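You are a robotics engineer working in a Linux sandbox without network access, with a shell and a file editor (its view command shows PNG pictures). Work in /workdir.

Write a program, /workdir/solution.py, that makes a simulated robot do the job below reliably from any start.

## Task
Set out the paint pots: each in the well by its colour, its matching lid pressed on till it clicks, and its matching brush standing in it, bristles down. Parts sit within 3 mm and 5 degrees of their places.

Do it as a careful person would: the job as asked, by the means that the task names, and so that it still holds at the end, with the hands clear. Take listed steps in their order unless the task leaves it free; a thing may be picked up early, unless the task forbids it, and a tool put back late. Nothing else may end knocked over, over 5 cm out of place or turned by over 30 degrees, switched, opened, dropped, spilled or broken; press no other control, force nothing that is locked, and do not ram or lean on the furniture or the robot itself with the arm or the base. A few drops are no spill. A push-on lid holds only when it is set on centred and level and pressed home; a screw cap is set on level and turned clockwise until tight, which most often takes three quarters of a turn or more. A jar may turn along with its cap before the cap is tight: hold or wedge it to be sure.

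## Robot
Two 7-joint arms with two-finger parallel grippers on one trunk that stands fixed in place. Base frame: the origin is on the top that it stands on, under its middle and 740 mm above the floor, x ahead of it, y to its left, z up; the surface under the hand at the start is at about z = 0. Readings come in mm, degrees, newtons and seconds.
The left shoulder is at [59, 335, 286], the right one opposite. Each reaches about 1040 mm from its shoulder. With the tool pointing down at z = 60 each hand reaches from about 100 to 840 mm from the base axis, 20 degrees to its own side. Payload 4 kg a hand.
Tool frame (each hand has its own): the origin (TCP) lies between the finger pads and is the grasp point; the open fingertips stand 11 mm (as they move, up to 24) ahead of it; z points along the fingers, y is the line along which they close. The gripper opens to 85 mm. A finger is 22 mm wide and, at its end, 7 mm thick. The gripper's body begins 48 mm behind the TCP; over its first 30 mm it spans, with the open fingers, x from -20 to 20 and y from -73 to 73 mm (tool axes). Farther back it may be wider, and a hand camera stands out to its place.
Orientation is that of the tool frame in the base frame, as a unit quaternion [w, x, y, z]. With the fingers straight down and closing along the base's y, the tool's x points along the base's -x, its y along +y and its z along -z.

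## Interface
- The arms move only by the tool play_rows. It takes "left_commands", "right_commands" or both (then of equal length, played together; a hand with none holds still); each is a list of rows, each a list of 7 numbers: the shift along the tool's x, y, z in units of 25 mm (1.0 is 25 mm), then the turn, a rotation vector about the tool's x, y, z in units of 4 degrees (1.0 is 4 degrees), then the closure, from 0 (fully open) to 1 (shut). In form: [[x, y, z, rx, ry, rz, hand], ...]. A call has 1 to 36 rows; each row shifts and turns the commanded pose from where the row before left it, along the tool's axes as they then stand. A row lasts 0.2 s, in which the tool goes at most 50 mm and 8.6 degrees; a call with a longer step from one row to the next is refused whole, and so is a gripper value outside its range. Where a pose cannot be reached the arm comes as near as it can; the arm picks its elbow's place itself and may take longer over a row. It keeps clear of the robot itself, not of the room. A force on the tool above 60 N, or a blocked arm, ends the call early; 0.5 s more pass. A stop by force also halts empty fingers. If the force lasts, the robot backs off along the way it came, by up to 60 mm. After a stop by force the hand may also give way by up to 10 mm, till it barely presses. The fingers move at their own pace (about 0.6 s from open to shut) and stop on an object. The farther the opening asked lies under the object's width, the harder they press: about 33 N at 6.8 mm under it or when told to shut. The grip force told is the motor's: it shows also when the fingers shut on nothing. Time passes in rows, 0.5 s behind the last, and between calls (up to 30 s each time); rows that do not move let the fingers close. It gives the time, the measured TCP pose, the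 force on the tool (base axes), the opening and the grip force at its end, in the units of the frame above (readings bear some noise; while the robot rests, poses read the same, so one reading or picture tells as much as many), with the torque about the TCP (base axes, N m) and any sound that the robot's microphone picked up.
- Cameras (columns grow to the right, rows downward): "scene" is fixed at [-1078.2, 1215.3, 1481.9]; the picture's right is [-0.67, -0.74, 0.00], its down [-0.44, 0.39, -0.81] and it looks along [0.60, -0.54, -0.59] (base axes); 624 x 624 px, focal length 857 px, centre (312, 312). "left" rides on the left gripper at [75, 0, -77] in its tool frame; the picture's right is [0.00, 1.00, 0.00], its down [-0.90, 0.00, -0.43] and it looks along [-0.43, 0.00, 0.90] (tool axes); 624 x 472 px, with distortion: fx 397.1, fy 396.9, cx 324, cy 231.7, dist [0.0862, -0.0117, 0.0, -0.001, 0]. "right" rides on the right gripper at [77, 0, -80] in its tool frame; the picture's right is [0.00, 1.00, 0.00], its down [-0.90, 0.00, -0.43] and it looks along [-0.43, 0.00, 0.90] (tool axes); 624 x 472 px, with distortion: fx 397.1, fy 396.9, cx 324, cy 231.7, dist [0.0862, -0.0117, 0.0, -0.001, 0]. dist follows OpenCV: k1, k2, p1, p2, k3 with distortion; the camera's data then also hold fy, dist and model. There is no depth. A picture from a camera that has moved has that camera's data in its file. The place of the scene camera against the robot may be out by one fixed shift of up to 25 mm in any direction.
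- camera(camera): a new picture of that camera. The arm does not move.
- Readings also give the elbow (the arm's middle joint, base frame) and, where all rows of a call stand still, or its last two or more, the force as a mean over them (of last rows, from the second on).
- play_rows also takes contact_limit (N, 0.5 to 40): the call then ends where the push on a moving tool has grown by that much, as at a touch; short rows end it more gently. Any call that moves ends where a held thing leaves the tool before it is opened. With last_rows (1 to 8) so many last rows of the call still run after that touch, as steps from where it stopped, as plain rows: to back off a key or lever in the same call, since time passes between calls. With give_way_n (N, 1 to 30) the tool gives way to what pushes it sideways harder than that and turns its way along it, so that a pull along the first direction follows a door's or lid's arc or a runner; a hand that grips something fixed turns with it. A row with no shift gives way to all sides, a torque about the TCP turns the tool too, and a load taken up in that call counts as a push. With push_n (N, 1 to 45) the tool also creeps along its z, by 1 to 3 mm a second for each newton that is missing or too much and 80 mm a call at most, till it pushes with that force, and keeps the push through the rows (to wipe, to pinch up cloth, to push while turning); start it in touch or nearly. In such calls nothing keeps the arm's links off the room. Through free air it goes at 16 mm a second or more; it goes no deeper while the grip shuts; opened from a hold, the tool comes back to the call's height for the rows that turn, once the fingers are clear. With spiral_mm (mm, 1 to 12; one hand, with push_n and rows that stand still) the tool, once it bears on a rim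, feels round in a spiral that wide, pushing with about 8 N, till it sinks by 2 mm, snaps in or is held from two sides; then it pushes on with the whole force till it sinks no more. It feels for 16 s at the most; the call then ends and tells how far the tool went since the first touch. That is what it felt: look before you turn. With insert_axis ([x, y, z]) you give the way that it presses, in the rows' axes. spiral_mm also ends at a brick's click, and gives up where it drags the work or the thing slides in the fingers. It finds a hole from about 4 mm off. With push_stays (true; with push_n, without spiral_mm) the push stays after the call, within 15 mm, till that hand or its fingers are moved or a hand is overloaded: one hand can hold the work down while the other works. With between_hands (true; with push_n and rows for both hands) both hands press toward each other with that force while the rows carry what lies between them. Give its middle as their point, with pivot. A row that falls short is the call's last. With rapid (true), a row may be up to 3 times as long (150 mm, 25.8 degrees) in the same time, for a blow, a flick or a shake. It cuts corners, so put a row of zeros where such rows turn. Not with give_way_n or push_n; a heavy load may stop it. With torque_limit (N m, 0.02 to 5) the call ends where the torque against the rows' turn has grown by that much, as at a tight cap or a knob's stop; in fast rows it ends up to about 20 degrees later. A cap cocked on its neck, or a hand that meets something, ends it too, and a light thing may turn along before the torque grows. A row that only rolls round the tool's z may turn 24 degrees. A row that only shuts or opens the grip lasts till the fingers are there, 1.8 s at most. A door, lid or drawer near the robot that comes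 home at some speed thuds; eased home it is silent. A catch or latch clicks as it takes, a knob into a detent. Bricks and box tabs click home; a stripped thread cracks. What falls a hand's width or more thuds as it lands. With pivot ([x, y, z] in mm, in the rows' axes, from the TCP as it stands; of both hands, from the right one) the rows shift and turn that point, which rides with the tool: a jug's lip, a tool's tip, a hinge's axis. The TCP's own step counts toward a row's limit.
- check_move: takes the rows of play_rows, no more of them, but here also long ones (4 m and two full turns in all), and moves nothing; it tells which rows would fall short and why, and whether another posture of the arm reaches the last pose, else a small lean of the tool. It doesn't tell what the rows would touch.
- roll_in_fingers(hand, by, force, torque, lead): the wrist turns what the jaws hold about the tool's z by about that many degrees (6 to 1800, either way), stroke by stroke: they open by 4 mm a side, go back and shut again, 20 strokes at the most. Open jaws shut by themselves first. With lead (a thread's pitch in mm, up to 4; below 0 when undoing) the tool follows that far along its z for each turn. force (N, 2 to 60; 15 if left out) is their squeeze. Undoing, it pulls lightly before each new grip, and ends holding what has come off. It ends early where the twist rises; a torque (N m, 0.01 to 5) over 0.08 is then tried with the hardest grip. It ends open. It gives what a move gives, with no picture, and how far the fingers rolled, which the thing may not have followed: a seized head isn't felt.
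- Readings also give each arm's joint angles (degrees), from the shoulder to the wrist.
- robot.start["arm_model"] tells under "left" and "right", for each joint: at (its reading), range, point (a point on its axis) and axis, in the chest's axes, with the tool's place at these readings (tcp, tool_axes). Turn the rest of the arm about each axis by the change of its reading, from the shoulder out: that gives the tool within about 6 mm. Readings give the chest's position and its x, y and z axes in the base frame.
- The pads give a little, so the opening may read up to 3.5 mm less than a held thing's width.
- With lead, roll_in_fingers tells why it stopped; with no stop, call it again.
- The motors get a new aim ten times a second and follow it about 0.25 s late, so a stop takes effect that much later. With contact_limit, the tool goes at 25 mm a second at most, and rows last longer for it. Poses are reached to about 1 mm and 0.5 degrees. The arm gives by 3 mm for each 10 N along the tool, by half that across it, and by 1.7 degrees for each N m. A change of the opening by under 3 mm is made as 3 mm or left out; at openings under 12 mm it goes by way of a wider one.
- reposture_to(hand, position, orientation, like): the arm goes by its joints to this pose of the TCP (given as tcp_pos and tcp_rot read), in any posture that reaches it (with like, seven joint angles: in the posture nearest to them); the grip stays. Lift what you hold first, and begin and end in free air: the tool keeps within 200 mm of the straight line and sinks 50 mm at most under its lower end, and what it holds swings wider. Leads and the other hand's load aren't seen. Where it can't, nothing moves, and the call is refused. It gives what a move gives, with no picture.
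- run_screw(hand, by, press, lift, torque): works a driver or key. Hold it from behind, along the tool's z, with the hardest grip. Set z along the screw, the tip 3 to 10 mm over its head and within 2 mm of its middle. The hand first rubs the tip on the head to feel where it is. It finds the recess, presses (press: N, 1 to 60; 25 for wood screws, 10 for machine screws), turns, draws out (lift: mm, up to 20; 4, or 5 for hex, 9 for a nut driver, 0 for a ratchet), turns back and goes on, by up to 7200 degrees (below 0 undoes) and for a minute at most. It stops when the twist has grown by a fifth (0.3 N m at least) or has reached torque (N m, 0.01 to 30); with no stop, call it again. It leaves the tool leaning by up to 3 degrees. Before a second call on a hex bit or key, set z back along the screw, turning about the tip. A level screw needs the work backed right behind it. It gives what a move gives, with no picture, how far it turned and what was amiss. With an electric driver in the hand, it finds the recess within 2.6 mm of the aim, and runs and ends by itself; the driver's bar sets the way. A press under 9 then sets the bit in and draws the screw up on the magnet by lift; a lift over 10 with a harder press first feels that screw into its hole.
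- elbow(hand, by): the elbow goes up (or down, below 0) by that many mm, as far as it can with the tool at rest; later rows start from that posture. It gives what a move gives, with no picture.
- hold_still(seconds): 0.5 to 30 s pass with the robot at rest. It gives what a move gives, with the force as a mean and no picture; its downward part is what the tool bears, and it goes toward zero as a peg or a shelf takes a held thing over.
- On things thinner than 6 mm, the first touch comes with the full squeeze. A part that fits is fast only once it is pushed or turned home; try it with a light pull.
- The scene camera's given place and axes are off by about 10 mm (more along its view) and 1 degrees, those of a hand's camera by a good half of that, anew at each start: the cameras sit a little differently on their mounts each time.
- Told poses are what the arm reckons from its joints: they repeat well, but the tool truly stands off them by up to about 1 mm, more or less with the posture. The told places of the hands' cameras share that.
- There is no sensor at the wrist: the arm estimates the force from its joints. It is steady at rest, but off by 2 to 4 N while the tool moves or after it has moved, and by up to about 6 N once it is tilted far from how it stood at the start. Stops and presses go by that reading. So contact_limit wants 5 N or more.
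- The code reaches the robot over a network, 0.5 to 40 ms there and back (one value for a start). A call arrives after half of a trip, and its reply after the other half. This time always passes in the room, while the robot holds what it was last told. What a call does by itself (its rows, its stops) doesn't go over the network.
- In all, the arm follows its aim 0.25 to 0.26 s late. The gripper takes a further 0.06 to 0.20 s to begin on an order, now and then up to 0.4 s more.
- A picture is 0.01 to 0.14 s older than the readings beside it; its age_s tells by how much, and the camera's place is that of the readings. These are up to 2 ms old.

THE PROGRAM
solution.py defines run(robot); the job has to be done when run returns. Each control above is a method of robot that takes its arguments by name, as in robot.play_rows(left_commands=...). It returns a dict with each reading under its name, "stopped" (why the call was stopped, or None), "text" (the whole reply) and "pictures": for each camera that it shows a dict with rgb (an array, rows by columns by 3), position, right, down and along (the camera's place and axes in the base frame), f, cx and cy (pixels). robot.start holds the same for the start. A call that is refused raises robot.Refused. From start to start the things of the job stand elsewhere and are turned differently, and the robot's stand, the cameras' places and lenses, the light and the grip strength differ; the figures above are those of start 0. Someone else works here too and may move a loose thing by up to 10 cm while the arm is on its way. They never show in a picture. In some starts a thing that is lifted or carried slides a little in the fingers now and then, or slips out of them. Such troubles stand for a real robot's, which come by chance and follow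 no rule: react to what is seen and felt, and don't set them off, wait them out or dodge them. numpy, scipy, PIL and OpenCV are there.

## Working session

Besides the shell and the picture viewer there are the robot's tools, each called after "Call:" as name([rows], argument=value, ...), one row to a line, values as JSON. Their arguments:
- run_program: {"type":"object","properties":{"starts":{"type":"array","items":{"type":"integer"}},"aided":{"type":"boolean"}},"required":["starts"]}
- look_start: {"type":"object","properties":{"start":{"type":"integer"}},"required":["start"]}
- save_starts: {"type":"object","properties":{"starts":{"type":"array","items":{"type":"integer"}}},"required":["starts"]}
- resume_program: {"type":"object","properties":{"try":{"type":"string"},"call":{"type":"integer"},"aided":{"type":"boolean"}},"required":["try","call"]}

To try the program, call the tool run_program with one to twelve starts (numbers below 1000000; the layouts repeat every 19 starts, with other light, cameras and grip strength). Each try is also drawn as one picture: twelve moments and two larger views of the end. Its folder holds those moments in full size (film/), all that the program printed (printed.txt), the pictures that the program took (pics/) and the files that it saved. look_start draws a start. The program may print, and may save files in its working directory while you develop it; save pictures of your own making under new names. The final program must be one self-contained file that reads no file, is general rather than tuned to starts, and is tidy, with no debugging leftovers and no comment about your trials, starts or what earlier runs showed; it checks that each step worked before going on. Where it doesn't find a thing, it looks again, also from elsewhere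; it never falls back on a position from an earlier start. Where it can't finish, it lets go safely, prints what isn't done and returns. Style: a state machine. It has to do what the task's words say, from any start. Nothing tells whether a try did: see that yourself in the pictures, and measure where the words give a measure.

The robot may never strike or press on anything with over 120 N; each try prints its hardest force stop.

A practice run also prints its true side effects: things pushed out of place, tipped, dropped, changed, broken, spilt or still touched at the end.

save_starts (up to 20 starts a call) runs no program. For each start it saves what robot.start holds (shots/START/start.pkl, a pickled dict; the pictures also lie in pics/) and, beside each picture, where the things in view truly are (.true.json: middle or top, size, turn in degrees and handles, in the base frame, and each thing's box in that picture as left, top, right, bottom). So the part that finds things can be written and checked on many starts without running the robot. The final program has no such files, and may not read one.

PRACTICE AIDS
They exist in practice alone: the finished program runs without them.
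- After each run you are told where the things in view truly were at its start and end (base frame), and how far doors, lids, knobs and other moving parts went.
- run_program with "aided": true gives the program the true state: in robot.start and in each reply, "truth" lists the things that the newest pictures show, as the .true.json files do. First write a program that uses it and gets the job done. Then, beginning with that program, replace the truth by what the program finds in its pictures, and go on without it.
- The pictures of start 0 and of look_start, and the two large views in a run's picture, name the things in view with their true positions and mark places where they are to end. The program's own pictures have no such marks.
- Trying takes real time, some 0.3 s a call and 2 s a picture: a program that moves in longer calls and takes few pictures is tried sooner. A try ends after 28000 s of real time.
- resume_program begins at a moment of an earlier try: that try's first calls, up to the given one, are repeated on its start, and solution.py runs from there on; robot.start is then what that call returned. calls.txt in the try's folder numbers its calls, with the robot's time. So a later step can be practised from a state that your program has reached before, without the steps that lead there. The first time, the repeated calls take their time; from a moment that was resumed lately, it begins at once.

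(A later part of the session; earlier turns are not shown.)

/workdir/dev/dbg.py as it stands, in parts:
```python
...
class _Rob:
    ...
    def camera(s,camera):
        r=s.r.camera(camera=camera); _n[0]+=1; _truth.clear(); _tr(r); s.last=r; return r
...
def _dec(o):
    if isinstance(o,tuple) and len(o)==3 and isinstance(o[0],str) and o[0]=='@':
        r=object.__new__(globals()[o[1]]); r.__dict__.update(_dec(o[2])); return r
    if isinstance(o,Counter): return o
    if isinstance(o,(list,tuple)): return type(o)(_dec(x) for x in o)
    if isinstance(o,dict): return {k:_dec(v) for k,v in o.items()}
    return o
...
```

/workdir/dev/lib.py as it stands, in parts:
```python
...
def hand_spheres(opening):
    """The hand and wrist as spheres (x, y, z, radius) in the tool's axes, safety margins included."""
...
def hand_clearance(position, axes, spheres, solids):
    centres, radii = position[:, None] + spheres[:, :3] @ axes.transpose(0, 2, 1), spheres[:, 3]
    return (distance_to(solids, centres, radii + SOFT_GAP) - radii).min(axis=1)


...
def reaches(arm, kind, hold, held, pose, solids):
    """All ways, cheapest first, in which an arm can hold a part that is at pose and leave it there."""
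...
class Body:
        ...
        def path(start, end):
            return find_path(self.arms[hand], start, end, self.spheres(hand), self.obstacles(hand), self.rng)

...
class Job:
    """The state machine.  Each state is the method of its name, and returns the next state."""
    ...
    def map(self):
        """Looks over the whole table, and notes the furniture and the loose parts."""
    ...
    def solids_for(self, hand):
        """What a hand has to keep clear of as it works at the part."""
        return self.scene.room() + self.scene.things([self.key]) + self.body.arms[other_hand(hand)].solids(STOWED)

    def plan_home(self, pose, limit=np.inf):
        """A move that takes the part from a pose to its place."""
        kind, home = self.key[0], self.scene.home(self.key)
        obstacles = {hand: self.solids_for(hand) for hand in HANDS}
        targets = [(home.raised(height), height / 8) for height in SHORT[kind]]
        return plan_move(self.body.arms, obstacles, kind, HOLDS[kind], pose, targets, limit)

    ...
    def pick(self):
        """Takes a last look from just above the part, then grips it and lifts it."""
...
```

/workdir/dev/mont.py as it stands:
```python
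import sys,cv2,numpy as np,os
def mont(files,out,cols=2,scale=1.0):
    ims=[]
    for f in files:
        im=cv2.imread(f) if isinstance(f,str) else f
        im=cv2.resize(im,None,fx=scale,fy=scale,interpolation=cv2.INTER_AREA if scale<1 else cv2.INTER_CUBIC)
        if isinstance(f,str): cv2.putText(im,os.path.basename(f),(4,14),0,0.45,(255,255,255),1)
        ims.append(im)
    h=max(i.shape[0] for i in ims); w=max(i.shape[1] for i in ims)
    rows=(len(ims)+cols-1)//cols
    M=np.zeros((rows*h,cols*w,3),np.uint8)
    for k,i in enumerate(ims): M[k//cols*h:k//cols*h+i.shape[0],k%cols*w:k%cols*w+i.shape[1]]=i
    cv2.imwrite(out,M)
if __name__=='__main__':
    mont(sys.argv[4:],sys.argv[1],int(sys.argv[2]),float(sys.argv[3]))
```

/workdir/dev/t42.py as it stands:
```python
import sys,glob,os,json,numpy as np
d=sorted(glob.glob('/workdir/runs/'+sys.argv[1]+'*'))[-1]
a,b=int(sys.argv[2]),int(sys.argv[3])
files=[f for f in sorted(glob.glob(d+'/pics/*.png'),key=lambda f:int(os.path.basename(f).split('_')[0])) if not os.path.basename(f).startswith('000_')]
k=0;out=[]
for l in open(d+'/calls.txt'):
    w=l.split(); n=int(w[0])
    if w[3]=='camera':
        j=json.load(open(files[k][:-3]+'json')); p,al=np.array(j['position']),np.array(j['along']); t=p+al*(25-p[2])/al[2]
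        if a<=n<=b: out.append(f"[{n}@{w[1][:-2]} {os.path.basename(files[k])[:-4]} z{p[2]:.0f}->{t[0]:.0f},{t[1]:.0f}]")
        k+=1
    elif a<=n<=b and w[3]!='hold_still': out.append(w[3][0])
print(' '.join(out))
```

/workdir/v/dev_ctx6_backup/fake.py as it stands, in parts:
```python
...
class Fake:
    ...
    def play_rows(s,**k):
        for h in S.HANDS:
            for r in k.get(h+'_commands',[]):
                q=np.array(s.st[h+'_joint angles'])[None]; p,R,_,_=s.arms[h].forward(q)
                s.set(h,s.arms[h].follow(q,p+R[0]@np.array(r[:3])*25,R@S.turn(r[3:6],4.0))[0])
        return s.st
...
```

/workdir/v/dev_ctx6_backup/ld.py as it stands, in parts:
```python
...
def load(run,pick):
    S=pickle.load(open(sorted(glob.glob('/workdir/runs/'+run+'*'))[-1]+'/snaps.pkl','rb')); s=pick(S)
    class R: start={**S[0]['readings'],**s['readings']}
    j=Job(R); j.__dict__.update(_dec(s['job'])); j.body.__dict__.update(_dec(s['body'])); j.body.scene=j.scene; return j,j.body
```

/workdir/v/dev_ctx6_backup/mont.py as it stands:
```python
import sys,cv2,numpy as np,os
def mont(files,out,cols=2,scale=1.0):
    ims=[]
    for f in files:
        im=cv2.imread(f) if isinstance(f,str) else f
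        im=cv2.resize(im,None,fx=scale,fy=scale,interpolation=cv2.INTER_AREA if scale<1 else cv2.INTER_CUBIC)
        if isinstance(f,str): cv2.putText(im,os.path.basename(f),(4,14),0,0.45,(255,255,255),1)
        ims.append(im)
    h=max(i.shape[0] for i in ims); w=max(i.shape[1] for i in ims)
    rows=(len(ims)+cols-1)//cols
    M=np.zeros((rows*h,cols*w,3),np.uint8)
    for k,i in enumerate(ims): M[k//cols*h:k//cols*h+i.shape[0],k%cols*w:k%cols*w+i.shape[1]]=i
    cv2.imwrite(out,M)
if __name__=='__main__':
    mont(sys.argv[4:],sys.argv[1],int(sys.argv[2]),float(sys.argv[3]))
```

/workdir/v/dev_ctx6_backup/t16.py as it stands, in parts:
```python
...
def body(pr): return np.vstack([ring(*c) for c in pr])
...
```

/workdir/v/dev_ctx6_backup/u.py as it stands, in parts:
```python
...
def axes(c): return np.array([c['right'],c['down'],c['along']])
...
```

```bash
cd /workdir; grep -n "brush" runs/030_start1011/log.txt | grep "FIND\|PICK\|pick (" | cut -c1-200; sed -n 395,412p runs/030_start1011/log.txt | cut -c1-250; ls runs/030_start1011/ runs/030_start1011/film; cat dev/s3_plan.py
```

```text
361:FIND ('brush', 'red') cpu 23
368:PICK ('brush', 'red') cpu 25
371:   pick ('brush', 'red') pics [360, 364] at [ 290.7 -576.    24.3] ax [-50.1  27.7   0.1] moved [1.  0.4 0.3] 0.2 score 0.94
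454:FIND ('brush', 'yellow') cpu 27
460:PICK ('brush', 'yellow') cpu 29
465:   pick ('brush', 'yellow') pics [452, 458] at [ 360.8 -443.6   26.2] ax [-50.6  26.7  -2.6] moved [0.6 0.7 2.2] 2.8 score 0.94
503:FIND ('brush', 'green') cpu 31
510:PICK ('brush', 'green') cpu 32
513:   pick ('brush', 'green') pics [500, 504] at [ 314.6 -531.4   25.2] ax [-50.1  27.7   0.1] moved [1.4 0.3 1.2] 0.1 score 0.94
545:FIND ('brush', 'green') cpu 36
553:PICK ('brush', 'green') cpu 38
556:   pick ('brush', 'green') pics [562, 565, 569] at [ 328.  -500.7   25.1] ax [-52.   24.1   0.1] moved [ 0.6 -0.1  1.1] 0.1 score 0.93
651:FIND ('brush', 'blue') cpu 41
657:PICK ('brush', 'blue') cpu 42
660:   pick ('brush', 'blue') pics [670, 674] at [ 346.9 -455.4   24.1] ax [-52.   24.    0.1] moved [0.5 0.4 0.1] 0.2 score 0.92
  #389 t608 play r  [ 342.2 -114.3  167.8] F [-1.4 -1.9 -5.1] w 32.3 0.1 
  #391 t612 repo l  [400.4 110.  419.6] F [ 1.  -0.7  0.5] w 85.1 0.0 
  #392 t615 repo l  [360.  328.8 635.5] F [ 0.5 -0.7  0.3] w 85.1 0.1 
STAND ('brush', 'red') cpu 25
  #393 t616 repo r  [ 314.1 -125.7  188. ] F [-0.3 -1.  -3.4] w 32.3 0.1 
  #394 t619 repo r  [ 309.1 -129.6  222.2] F [-0.3  0.  -2.9] w 32.3 0.1 
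  #395 t620 repo r  [309.  -59.4 221.6] F [ 0.4 -0.6 -2.5] w 32.3 0.1 
  #396 t621 play r  [309.  -59.4 221.6] F [ 0.5 -0.6 -2.4] w 52.5 0.1 
   register 398 [ 3.3 -0.2 -0.4]
   seated ('brush', 'red') pics [398] at [309.3 -58.7  98. ] ax [-0.8  1.1 57.3] moved [ 0.1  0.9 -0. ] 1.4 score 0.86
  #399 t631 repo r  [ 360.4 -329.6  635. ] F [ 1.6  2.9 -5. ] w 52.5 0.0 
  #400 t634 repo l  [308.6 -59.5 222.1] F [-0.4 -2.   0.5] w 85.1 0.0 
  #401 t635 play l  [308.9 -59.4 222.4] F [-0.4 -2.   0.2] w 85.1 0.0 
   register 403 [-0.9  0.2  0.4]
   seated ('brush', 'red') pics [403, 398] at [305.8 -58.2  97.9] ax [ 1.7  0.7 57.3] moved [-3.5  1.4 -0.1] 1.9 score 0.52
   seated ('brush', 'red') pics [403, 398] at [305.3 -57.7  97.6] ax [-3.3  1.6 57.2] moved [-3.9 -2.3 -0.3] 3.6 score 0.95
  #404 t638 repo l  [309.1 -59.6 222.3] F [-0.4 -1.1 -0.1] w 85.1 0.0 
  #405 t638 play l  [309.1 -59.6 222.2] F [-0.4 -1.1  0. ] w 85.1 0.1 
runs/030_start1011/:
calls.txt
dbg.pkl
film
film.png
log.txt
pics
printed.txt
snaps.pkl
solution.py

runs/030_start1011/film:
00_0s.png
01_41s.png
02_88s.png
03_126s.png
04_189s.png
05_267s.png
06_371s.png
07_512s.png
08_709s.png
09_833s.png
10_981s.png
11_1134s.png
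# ---------------------------------------------------------------- planning of grasps, views and paths

TRAVEL_HEIGHT = 80.0        # hand and load stay above this between their errands
BACK_OFF = 45.0             # the straight way along the fingers to and from a grasp
SIGHT_LEAN = 19.5           # the lean, against the fingers, of the camera's best line of sight


@dataclass
class Hold:
    """A way to hold a part: where along its axis, how deep in the fingers, and the openings for it."""
    along: float
    depth: float
    cost: float
    width: float        # of the part there
    squeeze: float      # the opening asked for to hold it
    opening: float      # the opening on the way to it and from it


HOLDS = {
    "pot": [Hold(*place, 50, 46, 74) for place in ((20, 0, 0.0), (20, -6, 0.3), (8, -6, 1.0))],
    "lid": [Hold(16, *place, 56.7, 50, 76) for place in ((-4, 0.0), (-9, 0.2), (-14.5, 0.4), (-16, 0.9))],
    "brush": [Hold(*place, 11, 0, 32)
              for place in ((22, -11, 0.0), (62, -11, 0.6), (0, -11, 0.8), (22, -21, 1.0), (45, -21, 1.2))],
}
SPARE_HOLDS = {                                         # these serve only to lay a part aside
    "pot": [Hold(*place, 1.5, 50, 46, 59) for place in ((20, -16), (0, -16), (-8, -6), (-20, -6))],
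    "lid": [Hold(16, -16, 1.5, 56.7, 50, 64), Hold(16, -19, 3.0, 56.7, 50, 64),
            Hold(-6, -15, 2.0, 17.6, 8, 27), Hold(-6, -20, 2.5, 17.6, 8, 27)],
    "brush": [Hold(along, depth, cost, 11, 0, 22)
              for along in (62, 42, 22, -20, -45) for depth, cost in ((-21, 1.5), (-24, 4.0), (-27, 7.0))],
}
LEANS = np.arange(-135, 136, 15)                        # of the fingers against the part's axis
LEAN_COST = {"pot": 1 / 20, "lid": 1 / 15, "brush": 1 / 45}


@dataclass
class Reach:
    """A pose of the TCP at a part, and the free poses (with their postures) from which it is reached."""
    position: np.ndarray
    axes: np.ndarray
    hover: np.ndarray           # for the empty hand
    hover_angles: np.ndarray
    lifted: np.ndarray          # for the hand with the part in it
    lifted_angles: np.ndarray
    cost: float


@dataclass
class Plan:
    hand: str
    hold: Hold
    held: Pose                  # the part in the tool's axes
    pick: Reach
    target: Pose
    cost: float
    aside: bool = False         # whether the target is a stop on the way to the part's place


def held_pose(hold, lean):
    axis = tool_axes(0.0, lean)[2]
    return Pose(-hold.along * axis - hold.depth * UP, axis)


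def fits(kind, hold, held):
    """Whether the open hand gets to its hold without touching the part, and the pads reach past its axis."""
    way = -np.outer(np.arange(0.0, BACK_OFF, 5.0), UP)
    gaps = hand_clearance(way, np.tile(np.eye(3), (len(way), 1, 1)), hand_spheres(hold.opening), part_solids(kind, held))
    overlap = PAD_HALF * abs(held.axis[2]) + (fingertip(hold.width) + hold.depth) * abs(held.axis[0])
    return gaps.min() > 0 and overlap > 2.5


def load_spheres(kind, held):
    points = part_points(kind, held)
    return np.c_[points, np.full(len(points), 1.5)]


def rise_needed(position, axes, spheres):
    """How far each pose has to be raised to bring all spheres to the travel height."""
    lowest = (position[:, None, 2] + axes[:, 2] @ spheres[:, :3].T - spheres[:, 3]).min(axis=1)
    return np.maximum(TRAVEL_HEIGHT + SOFT_GAP - lowest, 0)


def reaches(arm, kind, hold, held, pose, solids):
    """All ways, cheapest first, in which an arm can hold a part that is at pose and leave it there."""
    level = tool_axes(np.arange(0.0, 360.0, 10.0), np.degrees(np.arctan2(held.axis[0], -held.axis[2])))
    axes = swing(UP, pose.axis) @ level @ swing(held.axis, level[0, 2])
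    axes = axes[axes[:, 2, 2] < 0.3]
    if not len(axes):
        return []
    position = pose.centre - axes @ held.centre
    opened, shut = hand_spheres(hold.opening), hand_spheres(hold.width)
    back = position - BACK_OFF * axes[:, :, 2]
    hover = back + np.outer(rise_needed(back, axes, opened), UP)
    lifted = position + np.outer(rise_needed(position, axes, np.vstack([shut, load_spheres(kind, held)])), UP)
    gap = np.full(len(axes), SOFT_GAP)
    for share in (0.0, 1.0, 0.5, 0.25, 0.75):
        for a, b, spheres in ((position, lifted, shut), (position, back, opened), (back, hover, opened)):
            k = np.flatnonzero(gap > 0)
            if not len(k):
                return []
            gap[k] = np.minimum(gap[k], hand_clearance(a[k] + share * (b[k] - a[k]), axes[k], spheres, solids))
    wrist = opened[opened[:, 2] < -60]
    angles, cost = np.zeros((len(gap), 7)), crowding(gap)
    angles[k], posture_cost = arm.postures(position[k], axes[k], wrist, solids)
    cost[k] += posture_cost
    k = np.flatnonzero(np.isfinite(cost))
    if not len(k):
        return []
    free = []
    for place in (hover[k], lifted[k]):
        above = arm.follow(arm.follow(angles[k], (position[k] + place) / 2, axes[k]), place, axes[k])
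        cost[k] += 0.3 * (arm.strain(above) + crowding(arm.clearance(above, wrist, solids)))
        free += [place, above]
    found = [Reach(*row) for row in zip(position[k], axes[k], *free, cost[k]) if np.isfinite(row[-1])]
    return sorted(found, key=lambda reach: reach.cost)


def effort(a, b):
    """The cost of going from one posture to another."""
    return np.abs(a - b).max(axis=-1) / 150


def plan_move(arms, obstacles, kind, holds, pose, targets, limit=np.inf):
    """The cheapest grasp, by either arm, that takes a part from pose to one of the targets (pose, cost)."""
    choices = [(abs(lean) * LEAN_COST[kind] + hold.cost, lean, hold) for lean in LEANS for hold in holds]
    best = None
    for base, lean, hold in sorted(choices, key=lambda choice: choice[0]):
        held = held_pose(hold, lean)
        for hand, arm in arms.items():
            picks = reaches(arm, kind, hold, held, pose, obstacles[hand]) if base < limit and fits(kind, hold, held) else []
            for target, extra in targets:
                if not picks or base + picks[0].cost + extra > limit:
                    continue
                for place, pick in product(reaches(arm, kind, hold, held, target, obstacles[hand]), picks):
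                    cost = base + pick.cost + extra + place.cost + effort(pick.lifted_angles, place.lifted_angles)
                    if cost < limit:
                        best, limit = Plan(hand, hold, held, pick, target, cost), cost
    return best


def viewpoints(arm, target, distance, solids, slants):
    """Postures in which the hand's camera looks at a point: angles, view directions, yaws and costs."""
    yaw, slant = grid(np.arange(0.0, 360.0, 15.0), np.array(slants, float))
    axes = tool_axes(yaw, SIGHT_LEAN - slant)
    direction = -axes @ tool_axes(0.0, SIGHT_LEAN)[2]
    position = target - distance * direction - axes @ CAMERA_PLACE
    angles, cost = arm.postures(position, axes, hand_spheres(FULL_OPENING), solids)
    keep = np.isfinite(cost)
    return angles[keep], direction[keep], yaw[keep], cost[keep]


def find_path(arm, start, goal, spheres, solids, rng):
    """Postures that lead from start to goal, in straight lines in joint space (None if none is found)."""
    if arm.clearance(goal[None], spheres, solids)[0] < -25:
        return None
    need = min(9.0, arm.clearance(np.array([start, goal]), spheres, []).min()) - 1
    gaps = [arm.clearance(np.array([start, goal]), spheres, [solid]).min() for solid in solids]
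    solids = [Eased(solid, max(need + 1 - gap, 0)) for solid, gap in zip(solids, gaps)]

    def free(a, b):
        coarse = np.linspace(a, b, 9)
        tcp, tool, points, _ = arm.forward(coarse)
        marks = np.stack([tcp + 100 * tool[:, :, k] for k in range(3)] + [points[:, 3], points[:, 5]])
        count = int(np.linalg.norm(np.diff(marks, axis=1), axis=2).sum(axis=1).max() / 10) + 2
        return all(arm.clearance(q, spheres, solids).min() >= need for q in (coarse, np.linspace(a, b, count)))

    if free(start, goal):
        return [goal]
    nodes = [np.array([start, goal])]
    tcp, tool, _, _ = arm.forward(nodes[0])
    for height in range(40, 281, 40):
        nodes.append(arm.follow(nodes[-1], tcp + height * UP, tool))
    for shift in np.transpose(grid([-70.0, 0.0, 70.0], [-70.0, 0.0, 70.0], [0.0, 70.0])):
        nodes.append(arm.follow(nodes[0], tcp + shift, tool))
        nodes.append(arm.follow(nodes[-1], tcp + 2 * shift, tool))
    for spread in (6, 15, 30, 50):
        ends = np.vstack(nodes[:8])
        mix = rng.random((60, 1))
        nodes.append(mix * ends[0::2][rng.integers(8, size=60)] + (1 - mix) * ends[1::2][rng.integers(8, size=60)]
                     + rng.normal(0, spread, (60, 7)))
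    nodes = np.vstack(nodes + [STOWED])
    good = (arm.clearance(nodes, spheres, solids) >= need) & np.isfinite(arm.strain(nodes))
    good[:2] = True
    nodes = nodes[good]
    tcp = arm.forward(nodes)[0]
    length = (np.linalg.norm(nodes[:, None] - nodes, axis=2) + np.linalg.norm(tcp[:, None] - tcp, axis=2) / 5 + 15)
    checked = set()
    for _ in range(400):
        total, previous = dijkstra(length, indices=1, return_predecessors=True)
        if not np.isfinite(total[0]):
            break
        route = [0]
        while route[-1] != 1:
            route.append(previous[route[-1]])
        for a, b in zip(route, route[1:]):
            if (a, b) not in checked and not free(nodes[a], nodes[b]):
                length[a, b] = length[b, a] = 0
                break
            checked.add((a, b))
        else:
            return list(nodes[route[1:]])
    return None


def short_legs(arm, start, goal, longest):
    """Cuts a line in joint space into legs along which the TCP hardly strays from a straight line."""
    tcp = arm.forward(np.linspace(start, goal, 9))[0]
    strays = np.linalg.norm(tcp - np.linspace(tcp[0], tcp[-1], 9), axis=1).max()
    if strays < 120 and tcp[:, 2].min() > tcp[[0, -1], 2].min() - 30 and np.abs(goal - start).max() < longest:
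        return [goal]
    middle = (start + goal) / 2
    return short_legs(arm, start, middle, longest) + short_legs(arm, middle, goal, longest)
```

```bash
cd /workdir; python3 dev/t42.py 030_start1011 355 570
```

```text
r r r r [360@568 403_right z273->259,-591] r p [364@574 408_right z216->275,-551] p p p p r r r r p [375@595 419_left z245->489,-59] [377@596 421_right z147->687,-713] [379@597 423_left z245->489,-59] p [382@599 426_right z144->694,-724] [384@600 428_left z245->489,-59] p p p p p r r r r r p [398@622 443_right z302->253,-50] r r p [403@635 448_left z303->319,-5] r p [407@639 453_left z302->337,-12] p p p p p p p p r p [420@654 466_left z302->337,-11] r r p [425@662 471_right z302->355,-87] r p [429@666 475_right z302->335,-107] p p p p p p p p r p [442@680 489_right z303->335,-107] r r p [447@688 494_left z302->357,-32] r r p [452@696 499_right z273->334,-466] r r r p [458@711 506_left z228->347,-444] p p p p r r r r r [469@733 517_right z245->463,-230] [471@734 519_left z180->-1270,-1059] [473@735 521_right z245->463,-230] p [476@737 524_left z172->-1365,-1117] [478@738 526_right z245->463,-230] p p p p r r r p [489@761 538_right z302->359,-158] r r r p [495@772 544_left z302->328,-87] r r r [500@780 549_right z273->282,-547] r p [504@787 553_right z209->303,-494] p p p p p p p r r p [517@806 567_right z483->132,-169] r [520@811 570_right z482->197,-445] r [523@815 573_right z482->416,-375] r [526@818 576_right z482->531,-104] r [529@822 579_right z482->675,-340] r [532@827 582_right z482->323,-32] r r p [537@833 588_left z482->150,154] r [540@839 591_left z483->199,447] r [543@843 594_left z482->418,375] r [546@846 597_left z482->532,105] r [549@849 600_left z482->676,340] r [552@853 603_left z482->325,33] r r [556@861 607_right z433->291,-477] r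 [559@865 610_right z432->447,-170] r [562@870 613_right z271->309,-527] r [565@877 617_right z270->310,-473] r p [569@887 621_right z213->313,-472] p
```

```bash
cd /workdir; R=runs/030_start1011/pics; python3 dev/mont.py /tmp/m.png 3 0.8 $R/499_right.png $R/506_left.png $R/549_right.png $R/553_right.png $R/613_right.png $R/621_right.png
```

```text
(no output)
```

View /tmp/m.png

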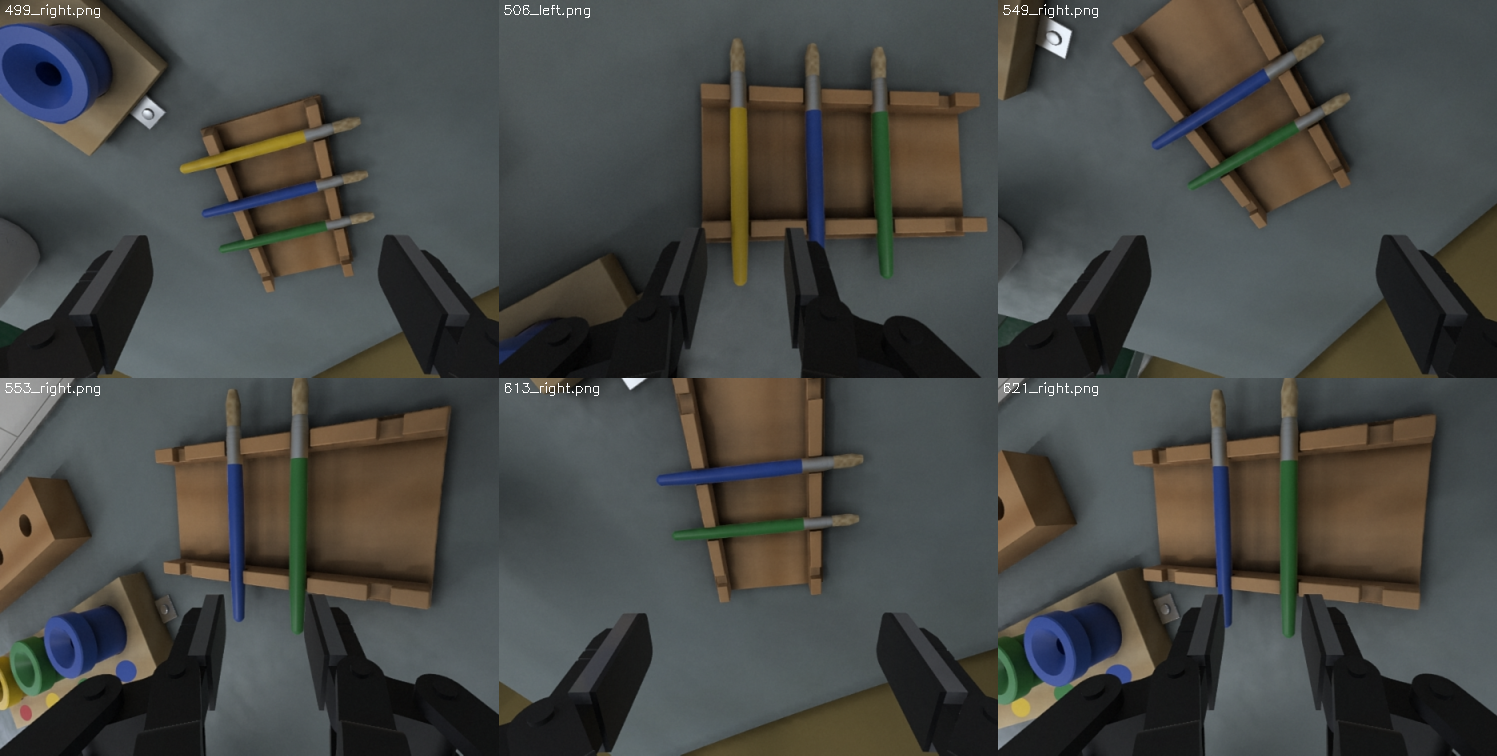

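```bash
cd /workdir; cat > solution.py <<'P'
import numpy as np
from scipy.spatial.transform import Rotation
def run(robot):
    R=dict(robot.start)
    def pose():
        w,x,y,z=R['right_tcp_rot']; return np.array(R['right_tcp_pos']),Rotation.from_quat([x,y,z,w]).as_matrix()
    def show(tag):
        r=robot.camera(camera='right')
        t={q['name']:q for q in r['truth'] if isinstance(q,dict) and 'name' in q}
        print(tag,np.round(pose()[0],1),R['right_gripper_width'],R['right_ft_force'],[(n,t[n].get('centre') or t[n].get('middle'),t[n].get('turn') or t[n].get('yaw')) for n in ('brush rest','green chubby brush') if n in t])
    def go(p,n,w=32,**k):
        h,a=pose(); d=(np.array(p)-h)@a/25/n
        R.update(robot.play_rows(right_commands=[[*map(float,d),0,0,0,1-w/85]]*n,**k))
    print(np.round(pose()[1],2))
    show('start')
    go([264.4,-541.5,78.3],4); show('back')
    for s in np.linspace(0,1,7)[1:]:
        go(np.array([264.4,-541.5,78.3])*(1-s)+s*np.array([286,-526.8,41.4]),2); show(round(s,2))
P
```

```text
(no output)
```

Call:
resume_program(try="030_start1011", call=504, aided=true)

```text
start 1011: the program ran to its end; ended at 794 s after 15 calls; force stops 0; side effects: none; picture: runs/031_start1011/film.png
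truly, at the start (base frame, mm): red paint pot middle [354.0, 84.0, 30.0], turned -99.0 degrees; red chubby brush middle [293.0, -577.0, 24.0], turned -118.0 degrees; yellow paint pot middle [225.0, 301.0, 30.0], turned 85.0 degrees; yellow chubby brush middle [363.0, -445.0, 24.0], turned -118.0 degrees; green paint pot middle [55.0, 194.0, 30.0], turned 141.0 degrees; green chubby brush middle [316.0, -533.0, 24.0], turned -118.0 degrees; blue paint pot middle [166.0, -54.0, 30.0], turned 145.0 degrees; blue chubby brush middle [339.0, -491.0, 24.0], turned -118.0 degrees; red funnel lid middle [452.0, -91.0, 29.0], turned -90.0 degrees; yellow funnel lid middle [451.0, -251.0, 29.0], turned -90.0 degrees; green funnel lid middle [446.0, 62.0, 20.0], turned -136.0 degrees; blue funnel lid middle [451.0, -171.0, 29.0], turned -90.0 degrees; lid block middle [451.0, -131.0, 19.0], turned -90.0 degrees; brush rest middle [328.0, -512.0, 13.0], turned -118.0 degrees; leaflet middle [653.0, -198.0, 133.0], turned -94.0 degrees
truly, at the end (base frame, mm): red paint pot middle [310.0, -60.0, 38.0], turned -129.0 degrees; red chubby brush middle [309.0, -60.0, 98.0], turned -129.0 degrees; yellow paint pot middle [310.0, -140.0, 38.0], turned 14.0 degrees; yellow chubby brush middle [310.0, -139.0, 98.0], turned -58.0 degrees; green paint pot middle [310.0, -220.0, 38.0], turned 22.0 degrees; green chubby brush middle [315.0, -532.0, 24.0], turned -118.0 degrees; blue paint pot middle [310.0, -300.0, 38.0], turned 86.0 degrees; blue chubby brush middle [338.0, -490.0, 24.0], turned -118.0 degrees; red funnel lid middle [310.0, -60.0, 50.0], turned -71.0 degrees; yellow funnel lid middle [310.0, -140.0, 50.0], turned -41.0 degrees; green funnel lid middle [310.0, -220.0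, 50.0], turned 22.0 degrees; blue funnel lid middle [310.0, -300.0, 50.0], turned -119.0 degrees; brush rest middle [327.0, -511.0, 13.0], turned -118.0 degrees; lid block middle [451.0, -131.0, 19.0], turned -90.0 degrees
[[ 0.78 -0.41  0.46]
 [-0.58 -0.75  0.31]
 [ 0.22 -0.52 -0.83]]
start [ 262.9 -542.   126.2] 32.7 [0.1, 2.3, -4.1] [('brush rest', [328.0, -512.0, 13.0], -118.0), ('green chubby brush', [316.0, -533.0, 24.0], -118.0)]
back [ 264.5 -541.1   78.5] 32.7 [0.6, 1.5, -3.0] [('brush rest', [328.0, -512.0, 13.0], -118.0), ('green chubby brush', [316.0, -533.0, 24.0], -118.0)]
0.17 [ 268.3 -539.4   72. ] 32.7 [0.6, 1.5, -3.1] [('brush rest', [328.0, -512.0, 13.0], -118.0), ('green chubby brush', [316.0, -533.0, 24.0], -118.0)]
0.33 [ 271.2 -536.1   66. ] 32.7 [1.3, 0.9, -3.5] [('brush rest', [328.0, -512.0, 13.0], -118.0), ('green chubby brush', [316.0, -533.0, 24.0], -118.0)]
0.5 [ 275.9 -534.1   60.3] 32.7 [1.1, 1.7, -3.2] [('brush rest', [328.0, -512.0, 13.0], -118.0), ('green chubby brush', [316.0, -533.0, 24.0], -118.0)]
0.67 [ 278.6 -531.6   52.7] 32.7 [1.8, 1.1, -3.8] [('brush rest', [327.0, -511.0, 13.0], -118.0), ('green chubby brush', [315.0, -532.0, 24.0], -118.0)]
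0.83 [ 281.6 -529.5   48.2] 32.7 [1.1, 1.6, -3.9] [('brush rest', [327.0, -511.0, 13.0], -118.0), ('green chubby brush', [315.0, -532.0, 24.0], -118.0)]
1.0 [ 286.2 -526.9   41.1] 32.7 [1.7, 1.4, -2.6] [('brush rest', [327.0, -511.0, 13.0], -118.0), ('green chubby brush', [315.0, -532.0, 24.0], -118.0)]
```

```bash
cd /workdir; cat dev/s2_arm.py; cat dev/rl.py dev/ld.py; sed -n 80,120p dev/dbg.py | cut -c1-220
```

```text
# ---------------------------------------------------------------- the arms and their reach

FULL_OPENING, PAD_HALF = 85.0, 11.0
CAMERA_PLACE = np.array([76.0, 0.0, -78.0])             # in the tool's axes
EASY_ANGLES = np.array([135.0, 100.0, 135.0, 135.0, 135.0, 96.0, 135.0])
STOWED = np.array([0.0, -22.0, 0.0, 75.0, 0.0, 85.0, 90.0])
SOFT_GAP = 12.0                                         # clearance beyond which more is no better


def fingertip(opening):
    """How far the fingertips stand ahead of the TCP."""
    return 24.2 - 13.2 * ((opening - 8.0) / 77.0) ** 2


def hand_spheres(opening):
    """The hand and wrist as spheres (x, y, z, radius) in the tool's axes, safety margins included."""
    tip, y = fingertip(opening), opening / 2
    spheres = []
    for side in (-1, 1):
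        spheres += [(x, side * (y + t), tip - z, 1.2)
                    for x in (-PAD_HALF, 0, PAD_HALF) for t in (0, 7) for z in (0, 7, 15, 25, 36)]
        spheres += [(x, side * (y + 13), tip - z, 1.5) for x in (-7, 7) for z in (7, 20, 34)]
        knuckle, link = np.array([y + 21, tip - 50]), np.array([57.0, -64 - 0.28 * opening])
        for x in (-8, 8):
            spheres.append((x, side * (y + 9), tip - 46, 10))
            spheres += [(x, side * a, b, 14) for a, b in np.linspace(knuckle, link, 4)]
        spheres += [(0, side * 20, -68, 23), (0, side * 22, -90, 24), (-42, side * 8, -96, 19), (-42, side * 8, -110, 19)]
        spheres += [(64, side * 11, -151, 22), (64, side * 33, -151, 22)]
    spheres += [(0, 0, -68, 23), (80, 0, -98, 25), (73, 0, -83, 15), (52, 0, -116, 14)]
    spheres += [(0, 0, z, 45) for z in (-128, -155)] + [(0, 0, z, 52) for z in (-190, -230, -270, -315)]
    return np.array(spheres, float)


class Arm:
    """One arm's kinematics, taken from the robot's own model of it."""

    def __init__(self, start, hand):
        model, chest = start["arm_model"][hand], np.array(start["chest axes"]).T
        origin = np.array(start["chest position"])
        self.side = 1.0 if hand == "left" else -1.0
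        self.zero, self.limits = np.array(model["at"]), np.array(model["range"])
        self.points = np.array(model["point"]) @ chest.T + origin
        self.joint_axes = unit(np.array(model["axis"]) @ chest.T)
        self.tcp, self.tool = chest @ model["tcp"] + origin, chest @ np.array(model["tool_axes"]).T
        tcp, self.upright_tool, points, axes = (a[0] for a in self.forward(np.zeros((1, 7))))
        self.signs = np.sign(axes.sum(axis=1))
        self.shoulder = np.array([*points[0, :2], points[1, 2]])
        self.upper, self.fore, self.last = np.diff([points[1, 2], points[3, 2], points[5, 2], tcp[2]])
        self.column = Cylinder(self.shoulder * [1, 1, 0], self.shoulder + 50 * UP, 52)

    def forward(self, angles):
        """TCP, tool axes, joint points and joint axes for each row of joint angles."""
        rotation, shift = np.tile(np.eye(3), (len(angles), 1, 1)), np.zeros((len(angles), 3))
        points, axes = [], []
        for k in range(7):
            points.append(rotation @ self.points[k] + shift)
            axes.append(rotation @ self.joint_axes[k])
            rotation = rotation @ turn(self.joint_axes[k], angles[:, k] - self.zero[k])
            shift = points[-1] - rotation @ self.points[k]
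        return rotation @ self.tcp + shift, rotation @ self.tool, np.stack(points, 1), np.stack(axes, 1)

    def inverse(self, position, axes, swivel, flip):
        """Joint angles (nan if out of reach) with the elbow swung by swivel and the wrist flipped or not."""
        def euler(m, other):
            a, b, c = np.degrees([np.arctan2(m[:, 1, 2], m[:, 0, 2]), np.arccos(np.clip(m[:, 2, 2], -1, 1)),
                                  np.arctan2(m[:, 2, 1], -m[:, 2, 0])])
            other = np.abs(c) > 90 if other is None else other
            return (a + 180 * other + 180) % 360 - 180, np.where(other, -b, b), (c + 180 * other + 180) % 360 - 180

        line = position - self.last * axes[:, :, 2] - self.shoulder
        span, direction = np.linalg.norm(line, axis=1), unit(line)
        cosine = (span ** 2 - self.upper ** 2 - self.fore ** 2) / (2 * self.upper * self.fore)
        bend = np.degrees(np.arccos(np.clip(cosine, -1, 1)))
        out = apply(turn(direction, swivel), unit(UP - direction * direction[:, 2:]))
        along = (self.upper ** 2 - self.fore ** 2 + span ** 2) / (2 * span)
        z = unit(along[:, None] * direction + np.sqrt(np.maximum(self.upper ** 2 - along ** 2, 1))[:, None] * out)
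        y = unit(np.cross(z, direction))
        upper = np.stack([np.cross(y, z), y, z], axis=2)
        wrist = (upper @ turn([0, 1, 0], bend)).transpose(0, 2, 1) @ axes @ self.upright_tool.T
        angles = np.stack([*euler(upper, None), bend, *euler(wrist, flip)], axis=1) * self.signs
        angles[np.abs(cosine) > 1] = np.nan
        return angles

    def follow(self, angles, position, axes):
        """The joint angles for nearby poses, reached with the least motion as the robot does it."""
        for _ in range(4):
            tcp, tool, points, joint_axes = self.forward(angles)
            error = np.hstack([(position - tcp) / 300, Rotation.from_matrix(axes @ tool.transpose(0, 2, 1)).as_rotvec()])
            rate = np.concatenate([np.cross(joint_axes, tcp[:, None] - points) / 300, joint_axes], axis=2)
            normal = rate.transpose(0, 2, 1) @ rate + 1e-4 * np.eye(6)
            angles = angles + np.degrees(apply(rate, np.linalg.solve(normal, error[..., None])[..., 0]))
        return angles

    def strain(self, angles):
        """The cost of a posture: it grows near joint limits and singular postures."""
        spare = np.minimum(angles - self.limits[:, 0], self.limits[:, 1] - angles)
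        cost = np.sum((np.maximum(np.abs(angles) - EASY_ANGLES, 0) / (self.limits[:, 1] - EASY_ANGLES)) ** 2, axis=1) * 4
        cost += (np.maximum(30 - np.abs(angles[:, 5]), 0) / 12) ** 2 + (np.maximum(35 - angles[:, 3], 0) / 12) ** 2
        cost += 0.5 * (angles[:, 5] < 0) + np.abs(angles[:, 2]) / 100
        return np.where(np.all(spare > [6, 6, 6, 2, 6, 4, 6], axis=1), cost, np.inf)

    def solids(self, angles):
        """The arm as an obstacle for the other one."""
        tcp, tool, points, _ = (a[0] for a in self.forward(angles[None]))
        links = [(self.shoulder, points[3], 65), (points[3], points[5], 60), (points[5], tcp + 25 * tool[:, 2], 95)]
        return [self.column] + [Cylinder(a - 45 * unit(b - a), b + 45 * unit(b - a), r) for a, b, r in links]

    def clearance(self, angles, spheres, solids, position=None, axes=None):
        """The least gap to the solids, and to the arm itself, in each posture (up to SOFT_GAP)."""
        tcp, tool, points, _ = self.forward(angles)
        if position is not None:
            tcp, tool = position, axes
        centres, radii = tcp[:, None] + spheres[:, :3] @ tool.transpose(0, 2, 1), spheres[:, 3]
        gap = (distance_to(solids + [self.column], centres, radii + SOFT_GAP) - radii).min(axis=1)
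        shoulder, elbow, wrist = self.shoulder, points[:, 3, None], points[:, 5, None]
        share = np.linspace(0.15, 1, 7)[:, None]
        links = np.concatenate([shoulder + share * (elbow - shoulder), elbow + share[:-1] * (wrist - elbow)], axis=1)
        thick = np.array([68.0] * 5 + [78.0] * 3 + [64.0] * 5)
        gap = np.minimum(gap, (distance_to(solids, links, thick + SOFT_GAP) - thick).min(axis=1))
        offset, direction = centres - shoulder, unit(elbow - shoulder)
        along = np.clip(np.sum(offset * direction, axis=2), 0, self.upper)
        return np.minimum(gap, (np.linalg.norm(offset - along[..., None] * direction, axis=2) - radii - 55).min(axis=1))

    def postures(self, position, axes, spheres, solids):
        """The best posture for each pose, and its cost (infinite where there is none)."""
        count = len(position)
        best, cost = np.zeros((count, 7)), np.full(count, np.inf)
        for swivel in (0.0, -18.0, 18.0, -36.0, 36.0):
            for flip in (False, True):
                todo = np.flatnonzero(cost > abs(swivel) / 20 + 0.5 * flip)
                if not len(todo):
                    continue
                angles = self.inverse(position[todo], axes[todo], np.full(len(todo), swivel), flip)
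                trial = self.strain(np.nan_to_num(angles, nan=999.0)) + abs(swivel) / 30
                keep = trial < cost[todo]
                todo, angles, trial = todo[keep], angles[keep], trial[keep]
                if len(todo):
                    trial += crowding(self.clearance(angles, spheres, solids, position[todo], axes[todo]))
                    keep = trial < cost[todo]
                    best[todo[keep]], cost[todo[keep]] = angles[keep], trial[keep]
        return best, cost


def crowding(gap):
    return np.where(gap < 0, np.inf, 1.5 * (1 - gap / SOFT_GAP) ** 2)


def hand_clearance(position, axes, spheres, solids):
    centres, radii = position[:, None] + spheres[:, :3] @ axes.transpose(0, 2, 1), spheres[:, 3]
    return (distance_to(solids, centres, radii + SOFT_GAP) - radii).min(axis=1)

import pickle,glob,os,sys,cv2,numpy as np
sys.path.insert(0,'/workdir/dev')
from lib import *
np.set_printoptions(precision=1,suppress=True,linewidth=200)
NAME={'pot':'paint pot','lid':'funnel lid','brush':'chubby brush'}
class Run:
    def __init__(s,pat):
        s.dir=sorted(glob.glob('/workdir/runs/'+pat+'*'))[-1]
        s.d=pickle.load(open(s.dir+'/dbg.pkl','rb'))
        fs=[f for f in sorted(glob.glob(s.dir+'/pics/*.png'),key=lambda f:int(os.path.basename(f).split('_')[0])) if not os.path.basename(f).startswith('000_')]
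        s.shots={}
        for sh,f in zip(s.d['shots'],fs[-len(s.d['shots']):]): sh['file']=f; s.shots[sh['n']]=sh
        s.scene=Scene(**{k:v for k,v in s.d['scene'].items() if k!='parts'})
        s.scene.parts={k:Pose(**v) for k,v in s.d['scene']['parts'].items()}
    def pic(s,n):
        sh=s.shots[n]; cam=Camera(); cam.grey=sh['grey']; cam.error=sh['error']
        p=Picture(dict(sh['shot'],rgb=cv2.imread(sh['file'])[...,::-1].copy()),cam,*sh['pose'],sh['opening']); p.n=n; p.truth=sh['truth']
        return p
    def true(s,n,key): return s.shots[n]['truth'].get(key[1]+' '+NAME[key[0]])
def full(p):
    return (np.clip(p.rgb*0.5,0,1)**0.7*255).astype(np.uint8)[...,::-1].copy()
def draw(im,p,key,pose,solids=(),reach=3,M=None):
    M=np.array([[1,0,0],[0,1,0.]]) if M is None else M
    o,R=in_camera(p.position,p.axes,pose.centre,swing(UP,pose.axis))
    pts,edge,nrm,found=p.edges(part_pieces(key),o,R,reach,solids)
    for u,e,f in zip(p.project(o+pts@R.T),edge,found):
        cv2.circle(im,tuple(np.round((M@np.r_[u,1])*4).astype(int)),3,(255,255,255) if f else (255,0,255),-1,cv2.LINE_AA,2)
        if f: cv2.circle(im,tuple(np.round((M@np.r_[e,1])*4).astype(int)),3,(255,255,0),-1,cv2.LINE_AA,2)
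    return im
def overlay(p,key,pose,solids=(),size=300,span=None,reach=3):
    c=p.pixels(pose.centre); d=np.linalg.norm(pose.centre-p.position)
    r=(span or (90 if key[0]=='brush' else 48))*397/d; k=size/(2*r)
    M=np.array([[k,0,size/2-k*c[0]],[0,k,size/2-k*c[1]]])
    im=cv2.warpAffine(full(p),M,(size,size),flags=cv2.INTER_CUBIC)
    if reach: draw(im,p,key,pose,solids,reach,M)
    cv2.putText(im,str(getattr(p,'n','')),(4,14),0,0.45,(255,255,255),1)
    return im
def sheet(ims,cols,f='/workdir/v/a.png'):
    ims=list(ims); ims+=[0*ims[0]]*(-len(ims)%cols); cv2.imwrite(f,np.vstack([np.hstack(ims[i:i+cols]) for i in range(0,len(ims),cols)]))
if __name__=='__main__':   # rl.py run scale cols n...
    r=Run(sys.argv[1]); sc=float(sys.argv[2]); ims=[]
    for n in sys.argv[4:]:
        im=cv2.resize(cv2.imread(r.shots[int(n)]['file']),None,fx=sc,fy=sc,interpolation=cv2.INTER_AREA); cv2.putText(im,n,(4,14),0,0.5,(255,255,255),1); ims.append(im)
    sheet(ims,int(sys.argv[3]))
from lib import *
import pickle,glob,time,sys
np.set_printoptions(precision=0,suppress=True,linewidth=200)
src=open('/workdir/dev/dbg.py').read(); exec(src[src.index('def _dec'):src.index('def _snap(')])
def load(run,pick):
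    S=pickle.load(open(sorted(glob.glob('/workdir/runs/'+run+'*'))[-1]+'/snaps.pkl','rb')); s=pick(S)
    class R: start={**S[0]['readings'],**s['readings']}
    j=Job(R); j.__dict__.update(_dec(s['job'])); j.body.__dict__.update(_dec(s['body'])); j.body.scene=j.scene; return j,j.body
                return r
            return g
        setattr(Job,_s.name.lower(),_mk(getattr(Job,_s.name.lower()),_s.name.lower()))
def _main(job): job.run()
def run(robot):
    rob=_Rob(robot)
    if _RESUME:
        import base64,zlib
        s=pickle.loads(zlib.decompress(base64.b64decode(_RESUME))); rob.start={**s['readings'],**robot.start}; _n[0]=s['n']
        L('RESUME',s['state'],s['key'],s['clock'],robot.start.get('clock'))
    job=_job[0]=Job(rob)
    if _RESUME:
        job.__dict__.update(_dec(s['job'])); job.body.__dict__.update(_dec(s['body'])); job.body.scene=job.scene
        job.calibrate=lambda: (job.__dict__.pop('calibrate'),State[s['state'].upper()])[1]
    try: _main(job)
    finally:
        def plain(o):
            if isinstance(o,Pose): return {'centre':o.centre,'axis':o.axis}
            if isinstance(o,(list,tuple)): return type(o)(plain(x) for x in o)
            if isinstance(o,dict): return {k:plain(v) for k,v in o.items()}
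            return o
        pickle.dump(plain(dict(shots=_shots,mlog=_mlog,scene=job.scene.__dict__)),open('dbg.pkl','wb')); pickle.dump(_snaps,open('snaps.pkl','wb'))
_lg=Body.let_go
def _let(self,hand,opening):
    _lg(self,hand,opening); j=_job[0]
    if j.key[0]=='brush':
        r=self.robot.hold_still(seconds=0.5); _n[0]+=1; T={t.get('name'):t for t in r.get('truth') or []}
        t,p=T.get(j.key[1]+' chubby brush'),T.get(j.key[1]+' funnel lid')
        if t and p: L('   AFTER','stand' if opening==52 else 'release',f"{int(t['centre'][0]-p['centre'][0])},{int(t['centre'][1]-p['centre'][1])}t{t['tilt']}")
Body.let_go=_let

_tr0=turned_round
def turned_round(c,pose,pictures,solids):
    r=_tr0(c,pose,pictures,solids); who=sys._getframe(3).f_code.co_name
    if r>0.1 and who not in('locate','inspect'): L(f'   TURNED {who} {r:.2f}',[p.n for p in pictures])
    return r
```

```bash
cd /workdir/dev; cat > t53.py <<'P'
# gaps of the planned grasps over logged runs, replanned with the current lib
from ld import *
import lib,re
exec(sys.argv[2] if len(sys.argv)>2 else '')
seen={}
for d in sorted(glob.glob('/workdir/runs/0[123]*')):
    n=int(d.split('start')[1])
    import os
    if os.path.exists(d+'/snaps.pkl') and os.path.getsize(d+'/snaps.pkl')>100000: seen[n%19]=d
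def gap(j,p,pos,axes):
    way=pos-np.outer(np.arange(0,46,5.),axes[:,2]); 
    return hand_clearance(way,np.tile(axes,(len(way),1,1)),hand_spheres(p.hold.opening),j.solids_for(p.hand)).min()
G=[]
for L,d in sorted(seen.items()):
    S=pickle.load(open(d+'/snaps.pkl','rb')); o=[]
    for s in S:
        if s['state']!='pick' or s['key'][0] not in sys.argv[1]: continue
        class R: start={**S[0]['readings'],**s['readings']}
        j=Job(R); j.__dict__.update(_dec(s['job'])); j.body.__dict__.update(_dec(s['body'])); j.body.scene=j.scene
        p=j.plan_home(j.scene.parts[j.key])
        if p is None: o.append('none'); continue
        g=gap(j,p,p.pick.position,p.pick.axes); G.append(g)
        way=reaches(j.body.arms[p.hand],j.key[0],p.hold,p.held,p.target,j.solids_for(p.hand))[0]
        o.append(f"{p.hand[0]}{p.hold.along},{p.hold.depth} l{np.degrees(np.arctan2(p.held.axis[0],-p.held.axis[2])):.0f} r{np.degrees(np.arcsin(abs(p.pick.axes[2,1]))):.0f} g{g:.1f}/{gap(j,p,way.position,way.axes):.0f} c{p.cost:.1f}"+(f' +{p.target.centre[2]-98:.0f}' if j.key[0]=='brush' and p.target.centre[2]>99 else ''))
    print(L,' | '.join(o),flush=True)
G=np.array(G); print(len(G),[(t,int((G<t).sum())) for t in (1,2,3,4,5,6)])
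P
time python3 t53.py brush
```

```text
Traceback (most recent call last):
  File "/workdir/dev/t53.py", line 19, in <module>
    j=Job(R); j.__dict__.update(_dec(s['job'])); j.body.__dict__.update(_dec(s['body'])); j.body.scene=j.scene
                                ^^^^
NameError: name '_dec' is not defined

real	0m0.454s
user	0m0.519s
sys	0m0.066s
```

```bash
cd /workdir/dev; sed -i 's/^from ld import \*/from ld import *\nfrom ld import _dec/' t53.py; time python3 t53.py brush
```

```text
0 l22,-21 l-90 r20 g6.0/12 c3.9 | l45,-21 l-90 r2 g1.4/12 c5.1 | l22,-21 l-75 r10 g4.4/12 c4.2 | none | r22,-21 l90 r0 g2.4/12 c6.3 | l22,-21 l-75 r20 g3.1/12 c5.6
1 l22,-21 l-75 r19 g4.7/12 c3.8 | l22,-21 l-75 r1 g5.9/1 c4.9 | r22,-21 l90 r21 g6.8/12 c5.4 | r22,-21 l90 r1 g1.9/12 c6.2 | r22,-21 l90 r29 g3.9/12 c6.1
2 l22,-21 l-90 r20 g5.6/12 c4.1 | r22,-21 l-90 r19 g5.6/12 c4.9 | r22,-21 l-90 r29 g3.9/12 c4.6
3 l22,-11 l-90 r5 g3.0/12 c3.6 | l22,-11 l-75 r5 g0.5/12 c4.0 | l22,-11 l-90 r5 g2.9/11 c4.4 | l22,-21 l-75 r15 g3.0/12 c4.5
4 r22,-21 l-75 r21 g2.7/12 c4.3 | l22,-21 l-60 r9 g1.6/12 c4.0 | r22,-21 l-75 r31 g0.9/12 c4.6 | r22,-21 l-75 r25 g2.8/12 c5.0 | r22,-21 l-90 r25 g5.3/8 c4.2
5 l22,-21 l-90 r12 g8.4/12 c3.8 | l22,-11 l-75 r2 g1.7/12 c3.5 | l22,-11 l-90 r3 g3.2/12 c6.9 | l22,-11 l-75 r3 g1.4/12 c4.3
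6 r22,-21 l-75 r5 g5.5/12 c4.1 | r22,-21 l-75 r24 g2.6/12 c4.7 | r22,-21 l-75 r14 g3.6/12 c4.3 | r22,-21 l-90 r24 g5.6/8 c4.3
7 l22,-11 l-75 r2 g1.6/12 c3.9 | l22,-11 l-75 r3 g1.4/12 c3.7 | l22,-11 l-75 r2 g1.5/12 c3.7 | l22,-11 l-75 r3 g1.4/12 c3.8
8 l22,-21 l-90 r18 g6.8/12 c3.9 | l22,-11 l-75 r2 g1.5/12 c3.5 | l22,-21 l-75 r18 g3.1/12 c4.2 | l22,-21 l-75 r8 g4.7/12 c3.8
9 l22,-11 l-90 r10 g0.9/12 c3.9 | l22,-11 l-75 r0 g2.3/12 c3.4 | l22,-21 l-75 r10 g4.1/12 c3.8 | l22,-11 l-75 r0 g2.3/12 c3.5
10 l22,-11 l-90 r4 g3.2/12 c3.8 | l22,-21 l-75 r14 g2.9/3 c5.3 | l22,-11 l-90 r4 g3.1/9 c7.3 +12 | l22,-21 l-75 r25 g2.9/12 c7.6
11 r22,-21 l-75 r8 g3.4/12 c4.4 | r22,-21 l-75 r28 g0.9/11 c4.9 | r22,-21 l-75 r18 g2.6/11 c4.4 | r22,-21 l-90 r18 g5.9/12 c4.3
12 l22,-21 l-75 r10 g4.7/12 c3.8 | l22,-11 l-75 r1 g2.2/12 c3.7 | l22,-11 l-75 r1 g2.2/12 c4.0 | l22,-11 l-75 r0 g2.4/12 c3.8 | l22,-11 l-60 r7 g1.6/12 c3.2
13 r22,-21 l-75 r15 g3.2/12 c4.3 | none | r45,-21 l-90 r0 g1.6/12 c6.5 +12 | r45,-21 l-90 r0 g2.7/12 c6.3 +12 | r22,-21 l-75 r24 g2.1/12 c4.5 | r22,-21 l-90 r34 g0.9/12 c4.9
14 l22,-21 l-60 r4 g2.0/12 c3.9 | l22,-11 l-75 r4 g1.0/12 c3.7 | l22,-11 l-75 r4 g0.9/12 c3.7 | l22,-11 l-75 r4 g0.9/12 c3.8
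15 r22,-21 l-75 r18 g4.9/12 c3.8 | l22,-21 l-60 r12 g1.6/12 c4.0 | r22,-21 l-75 r18 g4.6/11 c4.2 | r22,-21 l-90 r18 g7.5/8 c3.7
16 l22,-21 l-60 r3 g3.9/12 c3.5 | l22,-11 l-75 r2 g1.5/12 c3.3 | l22,-11 l-75 r3 g1.4/12 c3.4 | l22,-11 l-75 r2 g1.6/12 c3.5 | r45,-21 l-90 r3 g1.0/12 c6.8
17 l22,-21 l-90 r18 g7.3/12 c4.2 | l0,-11 l-75 r2 g1.6/10 c4.7 | r22,-21 l-90 r12 g7.4/12 c4.5 | r45,-21 l-75 r17 g3.1/12 c4.5 | r22,-21 l-90 r22 g6.5/12 c3.8
18 l22,-21 l-90 r28 g4.1/12 c4.4 | r22,-21 l90 r32 g2.6/12 c6.0 | r22,-21 l90 r21 g5.4/12 c5.3 | r45,-21 l-90 r5 g0.5/12 c5.9 | r22,-21 l-90 r22 g5.0/12 c4.3
83 [(1, 10), (2, 27), (3, 44), (4, 58), (5, 67), (6, 76)]
real	1m34.652s
user	1m34.653s
sys	0m0.058s
```

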